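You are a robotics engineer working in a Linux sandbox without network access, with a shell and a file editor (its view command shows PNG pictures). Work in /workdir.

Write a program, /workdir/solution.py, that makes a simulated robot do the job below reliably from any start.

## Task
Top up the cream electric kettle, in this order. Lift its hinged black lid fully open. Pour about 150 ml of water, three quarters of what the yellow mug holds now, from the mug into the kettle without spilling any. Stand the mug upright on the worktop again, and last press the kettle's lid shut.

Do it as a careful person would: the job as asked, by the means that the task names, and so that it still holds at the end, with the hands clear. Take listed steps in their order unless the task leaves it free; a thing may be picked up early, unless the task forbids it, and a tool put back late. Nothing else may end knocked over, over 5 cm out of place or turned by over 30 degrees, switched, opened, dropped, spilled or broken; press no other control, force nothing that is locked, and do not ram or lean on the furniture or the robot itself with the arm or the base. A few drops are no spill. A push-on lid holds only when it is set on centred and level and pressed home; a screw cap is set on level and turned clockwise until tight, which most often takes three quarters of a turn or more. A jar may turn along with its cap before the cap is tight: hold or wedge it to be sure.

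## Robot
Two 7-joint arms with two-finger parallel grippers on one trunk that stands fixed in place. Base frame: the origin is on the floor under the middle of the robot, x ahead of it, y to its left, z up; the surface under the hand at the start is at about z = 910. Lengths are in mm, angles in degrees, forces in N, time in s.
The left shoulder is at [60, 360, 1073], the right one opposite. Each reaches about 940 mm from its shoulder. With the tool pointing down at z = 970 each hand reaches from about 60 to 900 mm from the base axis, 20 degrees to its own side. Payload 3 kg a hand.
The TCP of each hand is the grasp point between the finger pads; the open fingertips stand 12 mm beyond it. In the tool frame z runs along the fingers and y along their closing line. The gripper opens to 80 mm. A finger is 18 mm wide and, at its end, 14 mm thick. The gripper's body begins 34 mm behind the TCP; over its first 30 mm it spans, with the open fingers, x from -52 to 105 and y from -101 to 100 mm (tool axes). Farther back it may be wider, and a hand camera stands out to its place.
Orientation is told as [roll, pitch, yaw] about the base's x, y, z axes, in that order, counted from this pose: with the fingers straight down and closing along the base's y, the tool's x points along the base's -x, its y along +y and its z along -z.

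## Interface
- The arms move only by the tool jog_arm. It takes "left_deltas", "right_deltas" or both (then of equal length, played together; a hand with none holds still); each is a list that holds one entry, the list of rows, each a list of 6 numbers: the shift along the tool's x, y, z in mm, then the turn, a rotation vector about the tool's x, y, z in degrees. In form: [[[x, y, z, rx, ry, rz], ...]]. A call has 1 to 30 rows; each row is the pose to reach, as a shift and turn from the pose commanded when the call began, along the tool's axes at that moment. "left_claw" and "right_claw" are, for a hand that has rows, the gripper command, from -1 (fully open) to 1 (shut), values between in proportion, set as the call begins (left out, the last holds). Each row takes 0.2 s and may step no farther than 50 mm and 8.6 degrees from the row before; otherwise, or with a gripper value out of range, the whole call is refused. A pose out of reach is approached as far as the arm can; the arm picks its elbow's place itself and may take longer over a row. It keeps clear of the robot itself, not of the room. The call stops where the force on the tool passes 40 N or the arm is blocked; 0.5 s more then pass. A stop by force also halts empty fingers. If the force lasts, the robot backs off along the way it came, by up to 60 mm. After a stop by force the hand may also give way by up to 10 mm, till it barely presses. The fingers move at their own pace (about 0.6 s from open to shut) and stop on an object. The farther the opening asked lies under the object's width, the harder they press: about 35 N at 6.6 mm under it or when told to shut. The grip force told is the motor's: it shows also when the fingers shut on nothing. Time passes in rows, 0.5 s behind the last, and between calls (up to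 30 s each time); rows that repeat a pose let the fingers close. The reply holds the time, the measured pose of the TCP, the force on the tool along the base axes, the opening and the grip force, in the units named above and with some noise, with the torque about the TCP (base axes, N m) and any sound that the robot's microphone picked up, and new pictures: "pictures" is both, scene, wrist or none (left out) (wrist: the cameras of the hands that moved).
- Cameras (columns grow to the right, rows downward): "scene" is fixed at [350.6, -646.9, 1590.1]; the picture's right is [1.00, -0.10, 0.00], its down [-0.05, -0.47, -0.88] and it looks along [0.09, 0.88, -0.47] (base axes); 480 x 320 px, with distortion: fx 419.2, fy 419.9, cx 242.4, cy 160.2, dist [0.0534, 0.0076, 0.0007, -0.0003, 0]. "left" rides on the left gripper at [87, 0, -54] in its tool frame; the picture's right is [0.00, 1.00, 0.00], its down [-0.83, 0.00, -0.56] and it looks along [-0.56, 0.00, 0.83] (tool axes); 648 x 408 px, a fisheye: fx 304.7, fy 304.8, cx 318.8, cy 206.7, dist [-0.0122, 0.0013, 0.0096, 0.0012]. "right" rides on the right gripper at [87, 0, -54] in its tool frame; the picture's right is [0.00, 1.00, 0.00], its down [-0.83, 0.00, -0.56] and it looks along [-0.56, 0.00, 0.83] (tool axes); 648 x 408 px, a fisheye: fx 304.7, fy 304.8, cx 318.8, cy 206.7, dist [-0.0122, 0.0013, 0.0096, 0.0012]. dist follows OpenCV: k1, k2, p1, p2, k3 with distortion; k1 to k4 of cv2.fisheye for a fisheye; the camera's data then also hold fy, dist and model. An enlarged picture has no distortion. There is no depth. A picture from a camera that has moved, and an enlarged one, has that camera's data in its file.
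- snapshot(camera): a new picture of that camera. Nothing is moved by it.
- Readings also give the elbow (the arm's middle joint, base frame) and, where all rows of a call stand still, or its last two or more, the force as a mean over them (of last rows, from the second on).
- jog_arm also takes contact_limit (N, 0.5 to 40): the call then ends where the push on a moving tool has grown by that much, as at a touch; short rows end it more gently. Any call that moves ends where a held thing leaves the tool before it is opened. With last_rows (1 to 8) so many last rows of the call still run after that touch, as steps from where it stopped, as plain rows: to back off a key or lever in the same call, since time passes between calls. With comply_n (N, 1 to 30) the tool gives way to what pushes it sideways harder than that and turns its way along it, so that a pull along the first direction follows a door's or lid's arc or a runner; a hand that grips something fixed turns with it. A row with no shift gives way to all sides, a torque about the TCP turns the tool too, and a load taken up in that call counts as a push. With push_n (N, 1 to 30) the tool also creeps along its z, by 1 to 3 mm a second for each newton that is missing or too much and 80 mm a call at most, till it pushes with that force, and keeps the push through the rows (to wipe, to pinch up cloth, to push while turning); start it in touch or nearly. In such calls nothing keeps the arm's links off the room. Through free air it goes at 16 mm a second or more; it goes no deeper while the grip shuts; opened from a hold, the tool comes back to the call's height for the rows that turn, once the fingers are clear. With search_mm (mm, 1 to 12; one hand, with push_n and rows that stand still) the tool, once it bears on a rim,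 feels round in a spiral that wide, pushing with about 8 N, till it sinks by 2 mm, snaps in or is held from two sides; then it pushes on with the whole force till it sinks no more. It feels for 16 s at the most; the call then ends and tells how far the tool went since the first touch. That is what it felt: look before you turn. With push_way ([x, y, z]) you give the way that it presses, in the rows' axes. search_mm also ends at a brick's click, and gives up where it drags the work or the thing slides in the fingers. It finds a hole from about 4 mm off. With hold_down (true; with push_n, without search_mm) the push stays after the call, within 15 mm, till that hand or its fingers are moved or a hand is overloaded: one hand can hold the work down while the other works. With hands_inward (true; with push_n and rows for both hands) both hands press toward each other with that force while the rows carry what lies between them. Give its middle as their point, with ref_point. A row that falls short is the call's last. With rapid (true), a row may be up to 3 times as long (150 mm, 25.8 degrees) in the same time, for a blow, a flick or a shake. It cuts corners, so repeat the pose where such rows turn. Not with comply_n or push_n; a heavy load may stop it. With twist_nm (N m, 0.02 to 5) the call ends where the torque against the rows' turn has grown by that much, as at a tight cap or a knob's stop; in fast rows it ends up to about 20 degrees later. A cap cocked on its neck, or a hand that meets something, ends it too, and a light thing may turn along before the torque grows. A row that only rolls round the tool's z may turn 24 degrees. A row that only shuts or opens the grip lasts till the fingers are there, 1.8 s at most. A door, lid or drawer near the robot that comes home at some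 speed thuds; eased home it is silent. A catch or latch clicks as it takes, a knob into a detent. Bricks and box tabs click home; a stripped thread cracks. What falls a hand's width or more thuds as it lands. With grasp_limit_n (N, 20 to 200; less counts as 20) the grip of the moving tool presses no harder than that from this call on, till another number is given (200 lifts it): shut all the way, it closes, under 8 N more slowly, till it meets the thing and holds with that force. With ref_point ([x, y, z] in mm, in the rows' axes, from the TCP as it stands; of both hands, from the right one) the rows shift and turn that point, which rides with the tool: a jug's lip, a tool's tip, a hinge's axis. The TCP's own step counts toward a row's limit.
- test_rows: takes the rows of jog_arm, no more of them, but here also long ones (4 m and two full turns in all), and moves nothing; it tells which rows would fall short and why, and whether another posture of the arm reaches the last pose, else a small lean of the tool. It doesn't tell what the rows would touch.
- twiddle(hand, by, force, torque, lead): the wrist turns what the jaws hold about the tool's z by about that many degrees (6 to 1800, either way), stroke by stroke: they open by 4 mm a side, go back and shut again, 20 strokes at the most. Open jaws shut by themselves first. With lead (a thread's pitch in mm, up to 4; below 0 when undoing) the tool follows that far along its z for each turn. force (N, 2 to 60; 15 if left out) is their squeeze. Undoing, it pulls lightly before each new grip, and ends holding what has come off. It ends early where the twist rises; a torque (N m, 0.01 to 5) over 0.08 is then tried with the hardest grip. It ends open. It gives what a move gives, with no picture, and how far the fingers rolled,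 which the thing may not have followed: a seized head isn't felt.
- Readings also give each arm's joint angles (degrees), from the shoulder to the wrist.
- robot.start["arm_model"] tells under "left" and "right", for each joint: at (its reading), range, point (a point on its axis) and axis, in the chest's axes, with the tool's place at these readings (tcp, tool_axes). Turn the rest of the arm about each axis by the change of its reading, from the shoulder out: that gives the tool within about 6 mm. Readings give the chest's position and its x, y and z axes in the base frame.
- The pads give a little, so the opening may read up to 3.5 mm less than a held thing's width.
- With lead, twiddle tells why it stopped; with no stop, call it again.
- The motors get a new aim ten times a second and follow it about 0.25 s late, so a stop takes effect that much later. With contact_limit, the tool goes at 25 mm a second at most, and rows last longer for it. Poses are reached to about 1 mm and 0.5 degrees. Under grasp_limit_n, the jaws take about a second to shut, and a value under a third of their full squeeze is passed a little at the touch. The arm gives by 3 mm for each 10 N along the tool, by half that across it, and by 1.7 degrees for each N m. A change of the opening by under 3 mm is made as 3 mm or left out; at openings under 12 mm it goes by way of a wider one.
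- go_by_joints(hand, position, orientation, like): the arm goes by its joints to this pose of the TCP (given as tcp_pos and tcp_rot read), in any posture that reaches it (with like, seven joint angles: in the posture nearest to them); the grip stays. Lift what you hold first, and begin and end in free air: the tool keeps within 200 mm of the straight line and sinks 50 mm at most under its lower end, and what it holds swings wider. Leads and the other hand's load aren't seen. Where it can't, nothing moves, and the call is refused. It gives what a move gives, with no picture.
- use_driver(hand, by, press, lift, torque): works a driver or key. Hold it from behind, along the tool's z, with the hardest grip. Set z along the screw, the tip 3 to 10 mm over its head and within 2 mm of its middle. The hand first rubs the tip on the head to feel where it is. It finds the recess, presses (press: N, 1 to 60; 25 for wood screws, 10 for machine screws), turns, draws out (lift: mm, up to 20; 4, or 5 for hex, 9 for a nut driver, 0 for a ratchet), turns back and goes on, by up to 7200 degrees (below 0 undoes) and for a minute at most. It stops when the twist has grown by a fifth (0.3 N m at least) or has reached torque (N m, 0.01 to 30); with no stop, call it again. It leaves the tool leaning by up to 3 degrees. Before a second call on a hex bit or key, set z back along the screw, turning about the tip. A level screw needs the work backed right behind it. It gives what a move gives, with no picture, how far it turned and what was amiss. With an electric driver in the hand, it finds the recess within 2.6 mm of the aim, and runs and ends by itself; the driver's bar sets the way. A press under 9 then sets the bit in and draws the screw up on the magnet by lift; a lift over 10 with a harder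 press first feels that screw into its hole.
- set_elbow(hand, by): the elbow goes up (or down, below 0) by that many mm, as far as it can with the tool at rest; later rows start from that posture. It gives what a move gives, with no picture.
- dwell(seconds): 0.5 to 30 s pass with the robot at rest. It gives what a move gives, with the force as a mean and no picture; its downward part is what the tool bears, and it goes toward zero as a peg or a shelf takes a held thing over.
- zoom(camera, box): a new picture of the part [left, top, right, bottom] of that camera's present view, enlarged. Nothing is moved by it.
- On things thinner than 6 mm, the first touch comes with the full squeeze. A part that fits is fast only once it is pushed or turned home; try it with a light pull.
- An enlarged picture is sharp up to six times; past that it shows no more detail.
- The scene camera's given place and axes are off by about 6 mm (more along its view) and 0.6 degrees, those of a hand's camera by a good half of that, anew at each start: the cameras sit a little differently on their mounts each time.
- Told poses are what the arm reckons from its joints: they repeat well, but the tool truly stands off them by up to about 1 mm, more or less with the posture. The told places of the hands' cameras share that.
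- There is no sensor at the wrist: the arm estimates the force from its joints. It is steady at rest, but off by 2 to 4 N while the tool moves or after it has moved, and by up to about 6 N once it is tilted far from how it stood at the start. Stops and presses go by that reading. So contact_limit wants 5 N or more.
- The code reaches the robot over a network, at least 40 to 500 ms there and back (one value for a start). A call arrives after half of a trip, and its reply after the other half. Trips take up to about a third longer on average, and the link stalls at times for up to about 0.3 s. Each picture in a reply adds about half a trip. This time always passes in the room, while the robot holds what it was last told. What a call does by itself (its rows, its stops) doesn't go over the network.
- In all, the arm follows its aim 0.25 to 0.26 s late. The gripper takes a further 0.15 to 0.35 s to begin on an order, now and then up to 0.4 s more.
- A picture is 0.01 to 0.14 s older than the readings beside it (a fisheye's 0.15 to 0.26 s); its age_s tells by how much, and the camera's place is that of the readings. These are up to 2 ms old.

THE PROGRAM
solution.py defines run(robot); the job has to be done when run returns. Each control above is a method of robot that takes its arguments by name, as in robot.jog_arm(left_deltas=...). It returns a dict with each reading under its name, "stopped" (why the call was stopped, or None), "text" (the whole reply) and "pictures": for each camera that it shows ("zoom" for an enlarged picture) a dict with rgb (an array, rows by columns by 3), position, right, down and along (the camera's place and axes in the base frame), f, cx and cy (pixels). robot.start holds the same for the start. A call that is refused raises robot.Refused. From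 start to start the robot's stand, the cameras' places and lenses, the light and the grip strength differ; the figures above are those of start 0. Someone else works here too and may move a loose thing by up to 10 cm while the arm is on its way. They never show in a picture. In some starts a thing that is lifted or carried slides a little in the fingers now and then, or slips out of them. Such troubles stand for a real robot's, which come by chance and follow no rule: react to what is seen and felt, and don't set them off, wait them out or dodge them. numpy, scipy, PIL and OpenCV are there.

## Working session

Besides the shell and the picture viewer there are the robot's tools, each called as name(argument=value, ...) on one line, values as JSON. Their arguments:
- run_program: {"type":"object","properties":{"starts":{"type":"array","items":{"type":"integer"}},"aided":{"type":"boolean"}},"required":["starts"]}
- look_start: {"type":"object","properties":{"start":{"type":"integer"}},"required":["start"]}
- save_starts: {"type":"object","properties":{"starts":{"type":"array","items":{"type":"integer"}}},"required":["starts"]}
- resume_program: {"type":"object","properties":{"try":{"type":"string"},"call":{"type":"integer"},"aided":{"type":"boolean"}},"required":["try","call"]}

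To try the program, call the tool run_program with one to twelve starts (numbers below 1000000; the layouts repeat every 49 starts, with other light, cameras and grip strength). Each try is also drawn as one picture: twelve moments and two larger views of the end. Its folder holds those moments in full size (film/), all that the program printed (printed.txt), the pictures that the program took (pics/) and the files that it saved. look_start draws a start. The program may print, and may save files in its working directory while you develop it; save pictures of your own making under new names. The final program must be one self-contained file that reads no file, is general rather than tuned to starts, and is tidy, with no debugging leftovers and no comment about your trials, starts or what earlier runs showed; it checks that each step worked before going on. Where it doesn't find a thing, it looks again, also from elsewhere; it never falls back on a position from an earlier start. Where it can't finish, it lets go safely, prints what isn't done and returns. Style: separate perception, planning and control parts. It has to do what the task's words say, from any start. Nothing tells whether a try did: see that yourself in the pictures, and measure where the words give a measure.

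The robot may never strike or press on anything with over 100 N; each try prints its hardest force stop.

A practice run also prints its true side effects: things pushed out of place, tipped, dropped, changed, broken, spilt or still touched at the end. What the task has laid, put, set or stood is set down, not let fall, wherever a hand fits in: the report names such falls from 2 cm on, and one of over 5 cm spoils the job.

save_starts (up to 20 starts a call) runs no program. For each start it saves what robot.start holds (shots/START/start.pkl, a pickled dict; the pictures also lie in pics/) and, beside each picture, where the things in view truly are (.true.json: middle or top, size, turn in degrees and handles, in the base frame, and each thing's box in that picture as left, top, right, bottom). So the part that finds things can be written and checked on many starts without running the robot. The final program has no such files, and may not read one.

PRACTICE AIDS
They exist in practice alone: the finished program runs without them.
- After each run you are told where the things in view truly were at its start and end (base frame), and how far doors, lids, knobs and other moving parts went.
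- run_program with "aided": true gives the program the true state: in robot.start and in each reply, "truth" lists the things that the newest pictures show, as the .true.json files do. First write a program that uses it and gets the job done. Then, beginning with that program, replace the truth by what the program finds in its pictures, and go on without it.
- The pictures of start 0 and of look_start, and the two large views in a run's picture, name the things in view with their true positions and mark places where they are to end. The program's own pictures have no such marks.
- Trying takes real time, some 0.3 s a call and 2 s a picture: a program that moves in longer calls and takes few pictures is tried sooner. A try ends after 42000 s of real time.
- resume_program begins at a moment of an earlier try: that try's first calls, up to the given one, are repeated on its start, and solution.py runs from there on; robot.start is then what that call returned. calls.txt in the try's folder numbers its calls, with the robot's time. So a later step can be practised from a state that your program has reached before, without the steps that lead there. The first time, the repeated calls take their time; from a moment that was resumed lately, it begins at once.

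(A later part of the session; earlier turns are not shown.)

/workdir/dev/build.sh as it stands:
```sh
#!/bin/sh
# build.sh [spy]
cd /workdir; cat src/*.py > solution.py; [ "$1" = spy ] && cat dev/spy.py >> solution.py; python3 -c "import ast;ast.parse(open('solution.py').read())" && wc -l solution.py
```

```bash
cd /workdir; dev/build.sh spy; cat dev/stress.py >> solution.py
```

```text
1105 solution.py
```

run_program(starts=[1,5,15,16,17,18,19], aided=true)

```text
start 1: the program ran to its end; ended at 179 s after 82 calls; force stops 0; side effects: teaspoon was pushed out of place; picture: runs/019_start1/film.png
truly, at the start (base frame, mm): kettle lid middle [719.0, -85.0, 1125.0], turned to -0.0 degrees (shut 0.0, open 82.0); mug middle [499.0, 64.0, 956.0], turned -60.0 degrees; kettle middle [720.0, -57.0, 1024.0], turned 90.0 degrees; cooker side unit worktop top [688.0, -1200.0, 910.0], turned -90.0 degrees
truly, at the end (base frame, mm): kettle lid middle [721.0, -84.0, 1125.0], turned to -0.0 degrees (shut 0.0, open 82.0); mug middle [485.0, -33.0, 956.0], turned -47.0 degrees; kettle middle [721.0, -56.0, 1024.0], turned 91.0 degrees; teaspoon middle [507.0, -102.0, 917.0], turned 151.0 degrees; kettle base middle [720.0, -88.0, 921.0], turned 90.0 degrees; kettle switch middle [817.0, -31.0, 948.0], turned to 0.0 degrees (shut 0.0, open 14.0); kettle base socket switch middle [991.0, 30.0, 1163.0], turned to 10.0 degrees (shut -10.0, open 10.0); kettle base plug middle [994.0, 30.0, 1100.0], turned -90.0 degrees; toaster lever middle [701.0, -450.0, 1036.0], slid to -0.0 (shut 0.0, open 76.0)
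truly, parts that move: kettle lid turns from 0 (shut) to 82 (open) degrees: -0 at the start, -0 to 81.8 on the way, -0 at the end; kettle switch turns from 0 (shut) to 14 (open) degrees: 0 at the start, 0 to 0 on the way, 0 at the end; kettle base socket switch turns from -10 (shut) to 10 (open) degrees: 10 at the start, 10 to 10 on the way, 10 at the end; toaster lever slides from 0 (shut) to 76 (open) mm: -0 at the start, -0 to -0 on the way, -0 at the end; toaster socket switch turns from -10 (shut) to 10 (open) degrees: 10 at the start, 10 to 10 on the way, 10 at the end; toaster cancel button slides from 0 (shut) to 2 (open) mm: -0 at the start, -0 to -0 on the way, -0 at the end; cooker oven dial turns from 0 (shut) to 260 (open) degrees: 0 at the start, 0 to 0 on the way, 0 at the end; cooker front right knob turns from 180 (shut) to 0 (open) degrees: 180 at the start, 180 to 180 on the way, 180 at the end
scenario 1
Done: about 150 ml of the mug's 200 ml poured, and the lid latched.
WALL 774

start 5: the program ran to its end; ended at 255 s after 113 calls; force stops 0; side effects: none; picture: runs/019_start5/film.png
truly, at the start (base frame, mm): kettle lid middle [619.0, -35.0, 1125.0], turned to -0.0 degrees (shut 0.0, open 82.0); mug middle [399.0, 114.0, 956.0], turned -60.0 degrees; kettle middle [620.0, -7.0, 1024.0], turned 90.0 degrees
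truly, at the end (base frame, mm): kettle lid middle [620.0, -35.0, 1125.0], turned to -0.0 degrees (shut 0.0, open 82.0); mug middle [402.0, 125.0, 956.0], turned -47.0 degrees; kettle middle [621.0, -7.0, 1024.0], turned 91.0 degrees; kettle base middle [620.0, -38.0, 921.0], turned 90.0 degrees; teaspoon middle [370.0, -60.0, 917.0], turned 80.0 degrees; kettle switch middle [717.0, 18.0, 948.0], turned to 0.0 degrees (shut 0.0, open 14.0); kettle base socket switch middle [891.0, 80.0, 1163.0], turned to 10.0 degrees (shut -10.0, open 10.0); toaster lever middle [601.0, -400.0, 1036.0], slid to -0.0 (shut 0.0, open 76.0); kettle base plug middle [894.0, 80.0, 1100.0], turned -90.0 degrees
truly, parts that move: kettle lid turns from 0 (shut) to 82 (open) degrees: -0 at the start, -0 to 81.8 on the way, -0 at the end; toaster lever slides from 0 (shut) to 76 (open) mm: -0 at the start, -0 to -0 on the way, -0 at the end; toaster browning dial turns from 0 (shut) to 250 (open) degrees: 100 at the start, 100 to 100 on the way, 100 at the end; kettle switch turns from 0 (shut) to 14 (open) degrees: 0 at the start, 0 to 0 on the way, 0 at the end; kettle base socket switch turns from -10 (shut) to 10 (open) degrees: 10 at the start, 10 to 10 on the way, 10 at the end; toaster socket switch turns from -10 (shut) to 10 (open) degrees: 10 at the start, 10 to 10 on the way, 10 at the end; toaster cancel button slides from 0 (shut) to 2 (open) mm: -0 at the start, -0 to -0 on the way, -0 at the end; cooker oven dial turns from 0 (shut) to 260 (open) degrees: 0 at the start, 0 to 0 on the way, 0 at the end
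scenario 5
Trouble: injected.
Trouble: the mug slipped out of the fingers.
Trouble: injected.
Done: about 150 ml of the mug's 200 ml poured, and the lid latched.
WALL 1175

start 15: the program ran to its end; ended at 170 s after 77 calls; force stops 0; side effects: none; picture: runs/019_start15/film.png
truly, at the start (base frame, mm): kettle lid middle [619.0, -35.0, 1125.0], turned to -0.0 degrees (shut 0.0, open 82.0); mug middle [399.0, 114.0, 956.0], turned -60.0 degrees; kettle middle [620.0, -7.0, 1024.0], turned 90.0 degrees; cooker side unit worktop top [588.0, -1150.0, 910.0], turned -90.0 degrees
truly, at the end (base frame, mm): kettle lid middle [620.0, -33.0, 1125.0], turned to -0.0 degrees (shut 0.0, open 82.0); mug middle [405.0, 112.0, 956.0], turned -58.0 degrees; kettle middle [620.0, -5.0, 1024.0], turned 90.0 degrees; cooker side unit worktop top [588.0, -1150.0, 910.0], turned -90.0 degrees; kettle base middle [620.0, -38.0, 921.0], turned 90.0 degrees; teaspoon middle [370.0, -60.0, 917.0], turned 80.0 degrees; kettle switch middle [717.0, 20.0, 948.0], turned to 0.0 degrees (shut 0.0, open 14.0); kettle base socket switch middle [891.0, 80.0, 1163.0], turned to 10.0 degrees (shut -10.0, open 10.0); kettle base plug middle [894.0, 80.0, 1100.0], turned -90.0 degrees; toaster lever middle [601.0, -400.0, 1036.0], slid to -0.0 (shut 0.0, open 76.0)
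truly, parts that move: kettle lid turns from 0 (shut) to 82 (open) degrees: -0 at the start, -0 to 81.8 on the way, -0 at the end; toaster lever slides from 0 (shut) to 76 (open) mm: -0 at the start, -0 to -0 on the way, -0 at the end; toaster browning dial turns from 0 (shut) to 250 (open) degrees: 100 at the start, 100 to 100 on the way, 100 at the end; kettle switch turns from 0 (shut) to 14 (open) degrees: 0 at the start, 0 to 0 on the way, 0 at the end; kettle base socket switch turns from -10 (shut) to 10 (open) degrees: 10 at the start, 10 to 10 on the way, 10 at the end; toaster socket switch turns from -10 (shut) to 10 (open) degrees: 10 at the start, 10 to 10 on the way, 10 at the end; toaster cancel button slides from 0 (shut) to 2 (open) mm: -0 at the start, -0 to -0 on the way, -0 at the end; cooker oven dial turns from 0 (shut) to 260 (open) degrees: 0 at the start, 0 to 0 on the way, 0 at the end
scenario 15
Done: about 143 ml of the mug's 200 ml poured, and the lid latched.
WALL 818

start 16: the program ran to its end; ended at 148 s after 64 calls; force stops 0; side effects: none; picture: runs/019_start16/film.png
truly, at the start (base frame, mm): kettle lid middle [719.0, -85.0, 1125.0], turned to -0.0 degrees (shut 0.0, open 82.0); mug middle [499.0, 64.0, 956.0], turned -60.0 degrees; kettle middle [720.0, -57.0, 1024.0], turned 90.0 degrees; cooker side unit worktop top [688.0, -1200.0, 910.0], turned -90.0 degrees; cooker hood high fan button middle [536.0, 305.0, 1683.0], slid to -0.0 (shut 0.0, open 2.0); cooker hood low fan button middle [536.0, 340.0, 1683.0], slid to -0.0 (shut 0.0, open 2.0)
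truly, at the end (base frame, mm): kettle lid middle [721.0, -86.0, 1125.0], turned to -0.0 degrees (shut 0.0, open 82.0); mug middle [502.0, 64.0, 956.0], turned -60.0 degrees; kettle middle [721.0, -58.0, 1024.0], turned 90.0 degrees; cooker side unit worktop top [688.0, -1200.0, 910.0], turned -90.0 degrees; kettle base middle [720.0, -88.0, 921.0], turned 90.0 degrees; teaspoon middle [470.0, -110.0, 917.0], turned 80.0 degrees; kettle switch middle [818.0, -33.0, 948.0], turned to 0.0 degrees (shut 0.0, open 14.0); kettle base socket switch middle [991.0, 30.0, 1163.0], turned to 10.0 degrees (shut -10.0, open 10.0); kettle base plug middle [994.0, 30.0, 1100.0], turned -90.0 degrees; toaster lever middle [701.0, -450.0, 1036.0], slid to -0.0 (shut 0.0, open 76.0)
truly, parts that move: kettle lid turns from 0 (shut) to 82 (open) degrees: -0 at the start, -0 to 82 on the way, -0 at the end; cooker hood high fan button slides from 0 (shut) to 2 (open) mm: -0 at the start, -0 to -0 on the way, -0 at the end; cooker hood low fan button slides from 0 (shut) to 2 (open) mm: -0 at the start, -0 to -0 on the way, -0 at the end; kettle switch turns from 0 (shut) to 14 (open) degrees: 0 at the start, 0 to 0 on the way, 0 at the end; kettle base socket switch turns from -10 (shut) to 10 (open) degrees: 10 at the start, 10 to 10 on the way, 10 at the end; toaster lever slides from 0 (shut) to 76 (open) mm: -0 at the start, -0 to -0 on the way, -0 at the end; toaster socket switch turns from -10 (shut) to 10 (open) degrees: 10 at the start, 10 to 10 on the way, 10 at the end; toaster cancel button slides from 0 (shut) to 2 (open) mm: -0 at the start, -0 to -0 on the way, -0 at the end
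scenario 16
Done: about 150 ml of the mug's 200 ml poured, and the lid latched.
WALL 727

start 17: the program ran to its end; ended at 146 s after 64 calls; force stops 0; side effects: none; picture: runs/019_start17/film.png
truly, at the start (base frame, mm): kettle lid middle [619.0, -85.0, 1125.0], turned to -0.0 degrees (shut 0.0, open 82.0); mug middle [399.0, 64.0, 956.0], turned -60.0 degrees; kettle middle [620.0, -57.0, 1024.0], turned 90.0 degrees; cooker hood high fan button middle [436.0, 305.0, 1683.0], slid to -0.0 (shut 0.0, open 2.0); cooker hood low fan button middle [436.0, 340.0, 1683.0], slid to -0.0 (shut 0.0, open 2.0); cooker hood light button middle [436.0, 390.0, 1683.0], slid to -0.0 (shut 0.0, open 2.0); left cooker side wall cupboard cupboard door middle [577.0, -101.0, 1834.0], turned to 0.0 degrees (shut 0.0, open 94.0)
truly, at the end (base frame, mm): kettle lid middle [622.0, -85.0, 1125.0], turned to -0.0 degrees (shut 0.0, open 82.0); mug middle [404.0, 64.0, 956.0], turned -55.0 degrees; kettle middle [622.0, -57.0, 1024.0], turned 91.0 degrees; kettle base middle [620.0, -88.0, 921.0], turned 90.0 degrees; teaspoon middle [370.0, -110.0, 917.0], turned 80.0 degrees; kettle switch middle [718.0, -32.0, 948.0], turned to 0.0 degrees (shut 0.0, open 14.0); cooker hood light button middle [436.0, 390.0, 1683.0], slid to -0.0 (shut 0.0, open 2.0); cooker hood low fan button middle [436.0, 340.0, 1683.0], slid to -0.0 (shut 0.0, open 2.0); cooker hood high fan button middle [436.0, 305.0, 1683.0], slid to -0.0 (shut 0.0, open 2.0); kettle base socket switch middle [891.0, 30.0, 1163.0], turned to 10.0 degrees (shut -10.0, open 10.0); kettle base plug middle [894.0, 30.0, 1100.0], turned -90.0 degrees; toaster lever middle [601.0, -450.0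, 1036.0], slid to -0.0 (shut 0.0, open 76.0); saucepan lid middle [458.0, 633.0, 1035.0], turned -60.0 degrees
truly, parts that move: kettle lid turns from 0 (shut) to 82 (open) degrees: -0 at the start, -0 to 82 on the way, -0 at the end; cooker hood high fan button slides from 0 (shut) to 2 (open) mm: -0 at the start, -0 to -0 on the way, -0 at the end; cooker hood low fan button slides from 0 (shut) to 2 (open) mm: -0 at the start, -0 to -0 on the way, -0 at the end; cooker hood light button slides from 0 (shut) to 2 (open) mm: -0 at the start, -0 to -0 on the way, -0 at the end; left cooker side wall cupboard cupboard door turns from 0 (shut) to 94 (open) degrees: 0 at the start, 0 to 0 on the way, 0 at the end; toaster lever slides from 0 (shut) to 76 (open) mm: -0 at the start, -0 to -0 on the way, -0 at the end; kettle switch turns from 0 (shut) to 14 (open) degrees: 0 at the start, 0 to 0 on the way, 0 at the end; kettle base socket switch turns from -10 (shut) to 10 (open) degrees: 10 at the start, 10 to 10 on the way, 10 at the end
scenario 17
Done: about 147 ml of the mug's 200 ml poured, and the lid latched.
WALL 737

start 18: the program ran to its end; ended at 142 s after 64 calls; force stops 0; side effects: none; picture: runs/019_start18/film.png
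truly, at the start (base frame, mm): kettle lid middle [669.0, -135.0, 1125.0], turned to -0.0 degrees (shut 0.0, open 82.0); mug middle [449.0, 14.0, 956.0], turned -60.0 degrees; kettle middle [670.0, -107.0, 1024.0], turned 90.0 degrees; cooker side unit worktop top [638.0, -1250.0, 910.0], turned -90.0 degrees
truly, at the end (base frame, mm): kettle lid middle [670.0, -134.0, 1125.0], turned to -0.0 degrees (shut 0.0, open 82.0); mug middle [452.0, 13.0, 956.0], turned -60.0 degrees; kettle middle [670.0, -106.0, 1024.0], turned 91.0 degrees; kettle base middle [670.0, -138.0, 921.0], turned 90.0 degrees; teaspoon middle [420.0, -160.0, 917.0], turned 80.0 degrees; kettle switch middle [766.0, -80.0, 948.0], turned to 0.0 degrees (shut 0.0, open 14.0); kettle base socket switch middle [941.0, -20.0, 1163.0], turned to 10.0 degrees (shut -10.0, open 10.0); kettle base plug middle [944.0, -20.0, 1100.0], turned -90.0 degrees; toaster lever middle [651.0, -500.0, 1036.0], slid to -0.0 (shut 0.0, open 76.0); saucepan lid middle [508.0, 583.0, 1035.0], turned -60.0 degrees
truly, parts that move: kettle lid turns from 0 (shut) to 82 (open) degrees: -0 at the start, -0 to 81.8 on the way, -0 at the end; kettle switch turns from 0 (shut) to 14 (open) degrees: 0 at the start, 0 to 0 on the way, 0 at the end; kettle base socket switch turns from -10 (shut) to 10 (open) degrees: 10 at the start, 10 to 10 on the way, 10 at the end; toaster lever slides from 0 (shut) to 76 (open) mm: -0 at the start, -0 to -0 on the way, -0 at the end; toaster socket switch turns from -10 (shut) to 10 (open) degrees: 10 at the start, 10 to 10 on the way, 10 at the end; toaster cancel button slides from 0 (shut) to 2 (open) mm: -0 at the start, -0 to -0 on the way, -0 at the end; cooker oven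 dial turns from 0 (shut) to 260 (open) degrees: 0 at the start, 0 to 0 on the way, 0 at the end; cooker front right knob turns from 180 (shut) to 0 (open) degrees: 180 at the start, 180 to 180 on the way, 180 at the end
scenario 18
Done: about 149 ml of the mug's 200 ml poured, and the lid latched.
WALL 712

start 19: the program ran to its end; ended at 156 s after 64 calls; force stops 0; side effects: none; picture: runs/019_start19/film.png
truly, at the start (base frame, mm): kettle lid middle [669.0, -85.0, 1125.0], turned to -0.0 degrees (shut 0.0, open 82.0); mug middle [449.0, 64.0, 956.0], turned -60.0 degrees; kettle middle [670.0, -57.0, 1024.0], turned 90.0 degrees
truly, at the end (base frame, mm): kettle lid middle [670.0, -85.0, 1125.0], turned to -0.0 degrees (shut 0.0, open 82.0); mug middle [454.0, 64.0, 956.0], turned -55.0 degrees; kettle middle [670.0, -57.0, 1024.0], turned 91.0 degrees; kettle base middle [670.0, -88.0, 921.0], turned 90.0 degrees; teaspoon middle [420.0, -110.0, 917.0], turned 80.0 degrees; kettle switch middle [766.0, -32.0, 948.0], turned to 0.0 degrees (shut 0.0, open 14.0); kettle base socket switch middle [941.0, 30.0, 1163.0], turned to 10.0 degrees (shut -10.0, open 10.0); kettle base plug middle [944.0, 30.0, 1100.0], turned -90.0 degrees; toaster lever middle [651.0, -450.0, 1036.0], slid to -0.0 (shut 0.0, open 76.0)
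truly, parts that move: kettle lid turns from 0 (shut) to 82 (open) degrees: -0 at the start, -0 to 82 on the way, -0 at the end; kettle switch turns from 0 (shut) to 14 (open) degrees: 0 at the start, 0 to 0 on the way, 0 at the end; kettle base socket switch turns from -10 (shut) to 10 (open) degrees: 10 at the start, 10 to 10 on the way, 10 at the end; toaster lever slides from 0 (shut) to 76 (open) mm: -0 at the start, -0 to -0 on the way, -0 at the end; toaster socket switch turns from -10 (shut) to 10 (open) degrees: 10 at the start, 10 to 10 on the way, 10 at the end; cooker oven dial turns from 0 (shut) to 260 (open) degrees: 0 at the start, 0 to 0 on the way, 0 at the end; cooker front right knob turns from 180 (shut) to 0 (open) degrees: 180 at the start, 180 to 180 on the way, 180 at the end; cooker back right knob turns from 180 (shut) to 0 (open) degrees: 180 at the start, 180 to 180 on the way, 180 at the end
scenario 19
Done: about 149 ml of the mug's 200 ml poured, and the lid latched.
WALL 772
```

```bash
cd /workdir; echo == 5; grep -n "left the tool" runs/019_start5/log.txt | cut -c1-60; n=$(grep -n "left the tool" runs/019_start5/log.txt | head -1 | cut -d: -f1); sed -n "$((n-7)),$((n+22))p" runs/019_start5/log.txt | cut -c1-240; echo == 15; sed -n '/^#30 /,/^#58 /p' runs/019_start15/log.txt | grep -v "^       \[" | cut -c1-190
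```

```text
== 5
83:#48 t=110.9 [29] right p=[388.4, 130.3, 1048.8] r=[-176.3
84:       ['stopped in row 18 (right hand): the held thing l
#45 t=103.8 [16] right p=[387.6, 129.8, 967.4] r=[171.0, 90.0, -13.2] F=[1.0, 0.1, 0.2] w=79.6 g=0.0 q=[59, 25, 18, 125, -103, 91, -32] {'contact_limit': 8.0, 'pictures': 'wrist'} 
      TRUE mug {'centre': [402.0, 113.0, 956.0], 'yaw': -60.0, 'tilt': 0}
      > measure_held_mug  Pose([ 392.8  129.5 1003.2], [ 0.2  0.3 -4. ]) 0.08s
#46 t=105.8 [5] right p=[387.5, 129.9, 967.4] r=[157.1, 89.9, -27.1] F=[2.3, -0.3, 0.4] w=77.5 g=36.2 q=[59, 25, 18, 125, -103, 91, -32] {'right_claw': 1.0} 
#47 t=106.6 [1] right p=[387.5, 129.9, 967.4] r=[157.3, 89.8, -26.8] F=[2.3, -0.5, 0.5] w=77.5 g=36.2 q=[59, 25, 18, 125, -103, 91, -32] {'pictures': 'wrist'} 
      > measure_held_mug  Pose([ 392.5  129.4 1003. ], [ 0.1  0.2 -4.1]) 0.08s
      > water_volume  200.5 0.02s
#48 t=110.9 [29] right p=[388.4, 130.3, 1048.8] r=[-176.3, 89.9, -0.4] F=[0.9, 0.8, -1.1] w=25.2 g=0.1 q=[57, 15, 19, 126, -101, 87, -40] {'pictures': 'wrist'} STOP stopped in row 18 (right hand): the held thing left the tool; the commanded
       ['stopped in row 18 (right hand): the held thing left the tool; the commanded pose is now the measured one']
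      TRUE mug {'centre': [397.0, 124.0, 956.0], 'yaw': -50.0, 'tilt': 0}
#49 t=113.2 [5] right p=[388.5, 130.4, 1049.0] r=[-173.6, 89.9, 2.3] F=[1.0, 0.8, -1.1] w=79.9 g=0.1 q=[57, 15, 19, 126, -101, 87, -40] {'right_claw': -1.0} 
#50 t=116.8 [15] right p=[318.4, 135.3, 1068.5] r=[-172.4, 89.9, 3.5] F=[2.0, 0.9, 0.6] w=79.9 g=0.1 q=[62, 12, 24, 128, -94, 93, -41] {'contact_limit': 15.0} 
#51 t=119.3 [9] right p=[464.5, 19.0, 1237.2] r=[0.3, 49.9, 176.3] F=[-0.1, -0.4, -0.6] w=79.9 g=0.1 q=[49, -16, 3, 124, -52, 53, -98]  
#52 t=121.5 [8] right p=[346.8, 131.9, 1083.0] r=[-0.5, 55.2, 175.5] F=[0.7, -1.4, -0.6] w=79.9 g=0.0 q=[55, 0, 18, 126, -66, 61, -64] {'right_claw': -1.0} 
#53 t=122.3 [1] right p=[347.0, 132.7, 1082.6] r=[-0.4, 55.1, 175.6] F=[1.0, -1.4, -0.3] w=79.9 g=0.1 q=[55, 0, 18, 125, -66, 61, -65] {'pictures': 'wrist'} 
      > camera_mount  [ 84.5   0.9 -52.7   0.2] 0.15s
      > find_mug  [ 384.   140.  1002.5] 0.20s
      > measure_mug  [ 385.5  139.2 1002.5] 0.02s
      > handle_azimuth  -51.0 0.00s
#54 t=124.8 [7] right p=[307.1, 129.4, 986.9] r=[87.0, 89.8, -85.8] F=[1.4, -0.5, -0.3] w=79.9 g=0.1 q=[63, 16, 21, 135, -105, 88, -30]  
#55 t=125.7 [1] right p=[307.1, 129.3, 987.1] r=[71.9, 89.7, -101.0] F=[1.3, -0.3, -0.3] w=79.9 g=0.0 q=[63, 16, 21, 135, -105, 88, -30] {'pictures': 'wrist'} 
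      > find_mug  [ 384.   140.  1002.5] 0.20s
      > measure_mug  [ 385.8  138.9 1002.5] 0.02s
#56 t=129.8 [16] right p=[381.7, 137.5, 966.9] r=[-53.7, 89.8, 133.4] F=[0.0, 1.2, -0.9] w=79.9 g=0.1 q=[61, 21, 14, 130, -113, 83, -28] {'contact_limit': 8.0, 'pictures': 'wrist'} 
      TRUE mug {'centre': [398.0, 124.0, 956.0], 'yaw': -50.0, 'tilt': 0}
      > measure_held_mug  Pose([ 386.5  138.5 1002.9], [0.1 0.3 7.1]) 0.09s
#57 t=132.1 [5] right p=[381.7, 137.3, 967.2] r=[-95.7, 90.0, 91.4] F=[1.9, 0.0, 0.8] w=77.9 g=36.2 q=[61, 21, 14, 130, -113, 83, -28] {'right_claw': 1.0} 
      TRUE mug {'centre': [398.0, 123.0, 956.0], 'yaw': -50.0, 'tilt': 0}
#58 t=132.9 [1] right p=[381.7, 137.3, 967.2] r=[-101.1, 90.0, 86.0] F=[1.1, 1.0, -0.8] w=77.9 g=36.5 q=[61, 21, 14, 130, -113, 83, -28] {'pictures': 'wrist'} 
      > measure_held_mug  Pose([ 386.7  138.1 1003. ], [0.1 0.3 7. ]) 0.09s
== 15
#30 t=67.9 [5] right p=[387.2, 131.0, 967.0] r=[151.1, 89.9, -32.9] F=[0.9, -1.8, 0.5] w=77.5 g=43.2 q=[70, 24, 6, 124, -100, 87, -31] {'right_claw': 1.0} 
      TRUE mug {'centre': [402.0, 114.0, 956.0], 'yaw': -61.0, 'tilt': 0}
#31 t=68.7 [1] right p=[387.2, 130.9, 967.0] r=[148.9, 90.0, -35.1] F=[0.5, 0.6, -0.9] w=77.5 g=42.9 q=[70, 24, 6, 124, -100, 87, -31] {'pictures': 'wrist'} 
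      > measure_held_mug  Pose([ 392.3  129.8 1003.1], [ 0.6  0.2 -4. ]) 0.08s
      > water_volume  200.5 0.02s
#32 t=75.3 [29] right p=[387.6, 130.8, 1086.7] r=[126.1, 89.1, -58.0] F=[0.7, -1.2, -5.4] w=78.3 g=42.3 q=[68, 10, 7, 126, -99, 84, -44] {'pictures': 'wrist'} 
      TRUE mug {'centre': [404.0, 115.0, 1056.0], 'yaw': -60.0, 'tilt': 1}
      > measure_held_mug  Pose([ 394.2  130.  1102.7], [ 1.2 -0.  -4.1]) 0.07s
      > kettle_in_place  True 0.00s
#33 t=76.8 [4] right p=[385.9, 130.4, 1006.4] r=[111.7, 88.0, -72.4] F=[0.9, 1.3, -3.5] w=78.3 g=42.8 q=[69, 20, 8, 126, -100, 87, -37] {'pictures': 'wrist'} 
      TRUE mug {'centre': [402.0, 114.0, 976.0], 'yaw': -60.0, 'tilt': 1}
      > measure_held_mug  Pose([ 392.5  129.8 1022.4], [-0.1 -0.2 -4.1]) 0.08s
#34 t=79.0 [5] right p=[386.4, 130.5, 987.2] r=[110.4, 88.0, -73.7] F=[1.5, 0.7, -2.4] w=78.3 g=42.9 q=[69, 22, 8, 125, -100, 87, -35] {'contact_limit': 7.0} STOP stopped in row 5 (right han
      TRUE mug {'centre': [403.0, 114.0, 957.0], 'yaw': -60.0, 'tilt': 1}
#35 t=80.6 [5] right p=[386.3, 130.5, 987.2] r=[110.5, 88.0, -73.6] F=[1.3, -0.2, 2.6] w=80.2 g=0.1 q=[69, 22, 8, 125, -100, 87, -35] {'right_claw': -1.0} 
      TRUE mug {'centre': [403.0, 114.0, 956.0], 'yaw': -60.0, 'tilt': 0}
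#36 t=82.0 [4] right p=[356.2, 132.3, 987.1] r=[110.5, 88.0, -73.6] F=[3.5, -0.9, -0.2] w=80.2 g=0.1 q=[71, 22, 9, 126, -98, 90, -35]  
#37 t=83.3 [4] right p=[311.4, 135.5, 1005.8] r=[109.3, 88.0, -74.8] F=[1.9, 0.6, 0.1] w=80.2 g=0.1 q=[73, 19, 12, 127, -93, 93, -36]  
#38 t=85.1 [6] right p=[347.1, 133.3, 1083.1] r=[0.1, 55.0, 176.2] F=[-1.6, 0.8, -1.1] w=80.2 g=0.1 q=[62, 0, 10, 125, -66, 61, -65] {'right_claw': -1.0} 
#39 t=85.9 [1] right p=[347.0, 133.2, 1082.8] r=[0.0, 55.2, 176.1] F=[-1.2, 1.3, -0.9] w=80.2 g=0.0 q=[62, 0, 10, 125, -66, 61, -65] {'pictures': 'wrist'} 
      > camera_mount  [ 83.3   4.1 -50.3  -0.7] 0.15s
      > find_mug  [ 396.   132.  1002.5] 0.20s
      > measure_mug  [ 394.2  130.3 1002.5] 0.03s
      > handle_azimuth  -62.0 0.00s
#40 t=88.2 [6] right p=[314.5, 135.8, 987.6] r=[-39.9, 89.9, 136.1] F=[0.7, -1.7, 2.5] w=80.2 g=0.1 q=[72, 21, 13, 127, -94, 93, -33]  
#41 t=89.0 [1] right p=[314.6, 135.7, 987.4] r=[-9.4, 89.8, 166.7] F=[1.1, -2.1, 2.3] w=80.2 g=0.1 q=[72, 21, 13, 127, -94, 93, -33] {'pictures': 'wrist'} 
      > find_mug  [ 396.   128.  1002.5] 0.21s
      > measure_mug  [ 394.7  130.1 1002.5] 0.03s
#42 t=93.5 [18] right p=[389.9, 130.1, 966.9] r=[-8.1, 89.8, 167.5] F=[-2.0, 1.0, 0.3] w=80.2 g=0.0 q=[67, 24, 9, 124, -101, 88, -32] {'contact_limit': 8.0, 'pictures': 'wrist'} 
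      TRUE mug {'centre': [404.0, 113.0, 956.0], 'yaw': -60.0, 'tilt': 0}
      > measure_held_mug  Pose([ 394.7  128.7 1002.9], [ 0.6  0.1 -4.4]) 0.08s
#43 t=95.6 [5] right p=[390.2, 130.0, 966.7] r=[-5.9, 89.8, 169.7] F=[-1.2, 0.2, 0.5] w=77.5 g=43.0 q=[67, 24, 9, 124, -101, 88, -32] {'right_claw': 1.0} 
      TRUE mug {'centre': [405.0, 113.0, 956.0], 'yaw': -60.0, 'tilt': 0}
#44 t=96.4 [1] right p=[390.1, 130.0, 966.6] r=[-6.3, 89.8, 169.3] F=[-1.0, 0.1, 0.4] w=77.5 g=42.5 q=[67, 25, 9, 124, -101, 88, -32] {'pictures': 'wrist'} 
      TRUE mug {'centre': [404.0, 113.0, 956.0], 'yaw': -60.0, 'tilt': 0}
      > measure_held_mug  Pose([ 394.9  128.9 1002.9], [ 0.7  0.1 -4.4]) 0.09s
      > water_volume  200.5 0.02s
#45 t=103.0 [29] right p=[390.4, 130.2, 1086.6] r=[88.8, 89.2, -95.2] F=[-1.3, -1.3, -6.1] w=77.5 g=43.0 q=[65, 10, 10, 126, -99, 84, -44] {'pictures': 'wrist'} 
      TRUE mug {'centre': [405.0, 114.0, 1076.0], 'yaw': -60.0, 'tilt': 1}
      > measure_held_mug  Pose([ 395.2  129.7 1123. ], [-0.1  0.  -4. ]) 0.08s
      > kettle_in_place  True 0.00s
#46 t=105.6 [9] right p=[415.2, -7.2, 1226.2] r=[94.0, 89.1, -85.6] F=[0.5, -0.2, -5.4] w=77.5 g=43.3 q=[61, -25, 1, 145, -105, 65, -58] {'pictures': 'wrist'} 
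      TRUE mug {'centre': [431.0, -23.0, 1216.0], 'yaw': -55.0, 'tilt': 1}
      > measure_held_mug  Pose([ 420.    -7.2 1262.6], [-0.  -0.1  0.4]) 0.08s
#47 t=107.3 [go_by_joints] right p=[414.9, -8.0, 1225.4] r=[96.8, 89.3, -82.4] F=[0.8, -2.6, -3.2] w=77.5 g=43.1 q=[90, -28, -24, 146, -111, 76, -60]  
      TRUE mug {'centre': [431.0, -23.0, 1215.0], 'yaw': -55.0, 'tilt': 1}
#48 t=109.0 [go_by_joints] right p=[414.7, -7.9, 1225.5] r=[95.8, 89.4, -83.5] F=[0.7, -3.2, -4.1] w=77.5 g=43.0 q=[122, -43, -49, 148, -121, 95, -68]  
#49 t=111.0 [7] right p=[556.4, -70.8, 1189.8] r=[95.4, 89.4, -83.9] F=[0.4, -2.8, -4.8] w=77.5 g=43.2 q=[115, -44, -66, 142, -140, 78, -67] {'pictures': 'wrist'} 
      TRUE mug {'centre': [572.0, -86.0, 1180.0], 'yaw': -55.0, 'tilt': 1}
      > measure_held_mug  Pose([ 561.2  -71.1 1226.3], [ 0.2 -0.1  0.7]) 0.08s
#50 t=113.8 [10] right p=[597.8, -67.9, 1188.3] r=[31.3, 59.6, -118.7] F=[-1.0, -4.4, -6.4] w=77.5 g=42.9 q=[111, -46, -74, 128, -112, 32, -119] {'pictures': 'wrist'} 
      TRUE mug {'centre': [616.0, -79.0, 1177.0], 'yaw': -26.0, 'tilt': 30}
      > lid_in_place  True 0.00s
      > measure_held_mug  Pose([ 610.9  -50.5 1217.7], [-21.8  21.3  29.2]) 0.08s
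      > tilt_leaving  77.4 0.00s
#51 t=119.7 [26] right p=[598.3, -68.1, 1188.3] r=[31.0, 59.6, -119.2] F=[0.8, -2.9, -2.3] w=77.1 g=40.9 q=[110, -43, -74, 127, -111, 30, -117]  
      TRUE mug {'centre': [618.0, -78.0, 1176.0], 'yaw': -25.0, 'tilt': 28}
#52 t=122.5 [10] right p=[556.0, -70.2, 1190.0] r=[94.1, 89.3, -84.9] F=[1.2, -2.1, -4.3] w=77.1 g=40.8 q=[112, -41, -65, 142, -138, 75, -64]  
      TRUE mug {'centre': [573.0, -85.0, 1180.0], 'yaw': -53.0, 'tilt': 2}
#53 t=123.2 [1] right p=[555.8, -70.1, 1190.3] r=[91.1, 89.4, -87.9] F=[1.5, -2.1, -4.1] w=77.1 g=41.0 q=[112, -41, -65, 142, -138, 75, -64] {'pictures': 'wrist'} 
      TRUE mug {'centre': [573.0, -85.0, 1180.0], 'yaw': -54.0, 'tilt': 2}
      > measure_held_mug  Pose([ 560.1  -70.6 1226.7], [ 0.6 -2.1  1. ]) 0.09s
      > water_volume  57.0 0.02s
#54 t=125.4 [7] right p=[414.5, -6.9, 1224.8] r=[28.3, 87.8, -151.3] F=[2.4, -1.5, -4.9] w=77.1 g=40.7 q=[119, -41, -46, 147, -118, 92, -68] {'pictures': 'wrist'} 
      TRUE mug {'centre': [432.0, -22.0, 1214.0], 'yaw': -54.0, 'tilt': 1}
      > measure_held_mug  Pose([ 420.1   -7.  1261. ], [ 0.2 -0.2  0.4]) 0.08s
#55 t=127.3 [go_by_joints] right p=[413.8, -7.3, 1225.8] r=[30.4, 87.4, -149.0] F=[1.1, -2.0, -2.2] w=77.1 g=40.4 q=[86, -28, -21, 145, -108, 74, -62]  
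      TRUE mug {'centre': [431.0, -23.0, 1215.0], 'yaw': -54.0, 'tilt': 1}
#56 t=128.8 [go_by_joints] right p=[413.8, -7.3, 1225.6] r=[28.1, 87.5, -151.3] F=[0.6, -1.8, -3.3] w=77.1 g=40.8 q=[61, -26, 1, 145, -103, 63, -60]  
      TRUE mug {'centre': [431.0, -22.0, 1215.0], 'yaw': -54.0, 'tilt': 1}
#57 t=131.2 [9] right p=[389.4, 129.2, 1086.1] r=[38.3, 87.6, -145.4] F=[1.5, -0.4, -3.0] w=77.1 g=40.8 q=[65, 9, 10, 127, -98, 82, -46] {'pictures': 'wrist'} 
      TRUE mug {'centre': [405.0, 113.0, 1076.0], 'yaw': -58.0, 'tilt': 1}
      > measure_held_mug  Pose([ 395.   128.9 1122.3], [-0.4 -0.1 -3.7]) 0.08s
#58 t=133.0 [5] right p=[389.1, 128.9, 986.3] r=[34.7, 87.7, -149.0] F=[1.0, -0.6, -2.2] w=77.1 g=41.1 q=[65, 21, 10, 126, -100, 85, -35] {'pictures': 'wrist'} 
```

```bash
cd /workdir; for r in runs/019_*; do echo $r; grep -E "go_by_joints\] left" $r/log.txt | cut -c1-170; done
```

```text
runs/019_start1
#9 t=21.7 [go_by_joints] left p=[718.7, 62.1, 1196.3] r=[-0.1, -55.0, -89.1] F=[3.0, 2.9, 0.2] w=0.0 g=16.7 q=[145, -38, -112, 86, 19, 55, -78]  
#18 t=43.6 [go_by_joints] left p=[250.4, 399.7, 1330.2] r=[0.1, -0.1, 0.2] F=[-0.4, 0.9, -1.1] w=0.0 g=16.3 q=[23, -60, -12, 124, -12, 115, 12]  
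runs/019_start15
#9 t=20.3 [go_by_joints] left p=[618.2, 112.4, 1196.5] r=[0.1, -54.9, -89.4] F=[0.8, 1.6, 1.9] w=0.0 g=31.3 q=[110, -33, -84, 113, 22, 50, -81]  
#18 t=40.8 [go_by_joints] left p=[250.1, 400.3, 1329.3] r=[0.0, 0.1, 0.2] F=[0.1, 0.6, 1.0] w=0.0 g=30.7 q=[22, -60, -12, 124, -11, 115, 12]  
runs/019_start16
#9 t=21.6 [go_by_joints] left p=[718.9, 62.4, 1196.4] r=[0.0, -55.0, -89.4] F=[-0.7, -0.5, -0.2] w=0.0 g=27.7 q=[145, -38, -112, 86, 19, 55, -78]  
#18 t=43.4 [go_by_joints] left p=[250.0, 399.7, 1330.1] r=[-0.1, -0.2, -0.2] F=[0.3, 0.4, -0.1] w=0.0 g=27.9 q=[22, -60, -12, 124, -11, 115, 11]  
runs/019_start17
#9 t=20.6 [go_by_joints] left p=[619.7, 62.1, 1196.1] r=[0.3, -55.1, -89.6] F=[0.8, 1.8, 3.0] w=0.0 g=32.9 q=[119, -30, -89, 110, 27, 47, -81]  
#18 t=41.3 [go_by_joints] left p=[249.8, 399.5, 1329.7] r=[0.1, -0.3, 0.1] F=[0.5, -1.7, 1.2] w=0.0 g=32.3 q=[22, -60, -12, 124, -12, 115, 12]  
runs/019_start18
#9 t=21.3 [go_by_joints] left p=[667.3, 12.8, 1196.8] r=[0.1, -55.0, -89.2] F=[-2.4, -2.2, 1.6] w=0.0 g=16.6 q=[141, -34, -105, 97, 22, 47, -76]  
#18 t=42.8 [go_by_joints] left p=[249.7, 399.9, 1329.9] r=[0.1, 0.0, 0.0] F=[-0.4, -1.9, -0.1] w=0.0 g=17.0 q=[19, -59, -11, 124, -10, 114, 9]  
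runs/019_start19
#9 t=23.3 [go_by_joints] left p=[668.1, 62.0, 1196.3] r=[-0.5, -55.0, -88.5] F=[-2.8, 1.7, -0.8] w=0.0 g=31.7 q=[132, -33, -101, 100, 22, 50, -78]  
#18 t=45.9 [go_by_joints] left p=[249.4, 400.1, 1330.3] r=[-0.2, -0.2, -0.1] F=[-1.0, 0.0, 1.0] w=0.0 g=31.5 q=[22, -60, -12, 124, -11, 115, 11]  
runs/019_start5
#9 t=21.1 [go_by_joints] left p=[619.0, 112.6, 1195.9] r=[-0.2, -55.2, -89.1] F=[-2.0, -1.7, -0.5] w=0.0 g=22.5 q=[109, -30, -85, 112, 27, 51, -84]  
#20 t=46.8 [go_by_joints] left p=[250.2, 399.9, 1329.8] r=[0.0, 0.0, 0.2] F=[2.6, -0.8, -0.8] w=0.0 g=23.1 q=[19, -59, -11, 124, -10, 114, 10]  
#25 t=56.2 [go_by_joints] left p=[619.4, 111.8, 1196.3] r=[0.1, -54.9, -89.7] F=[-2.1, -1.4, 0.9] w=0.0 g=23.1 q=[110, -30, -85, 112, 26, 51, -84]  
#34 t=77.2 [go_by_joints] left p=[250.1, 399.9, 1330.1] r=[0.1, -0.1, 0.1] F=[0.8, -1.9, -2.1] w=0.0 g=23.1 q=[20, -59, -11, 124, -10, 114, 10]  
```

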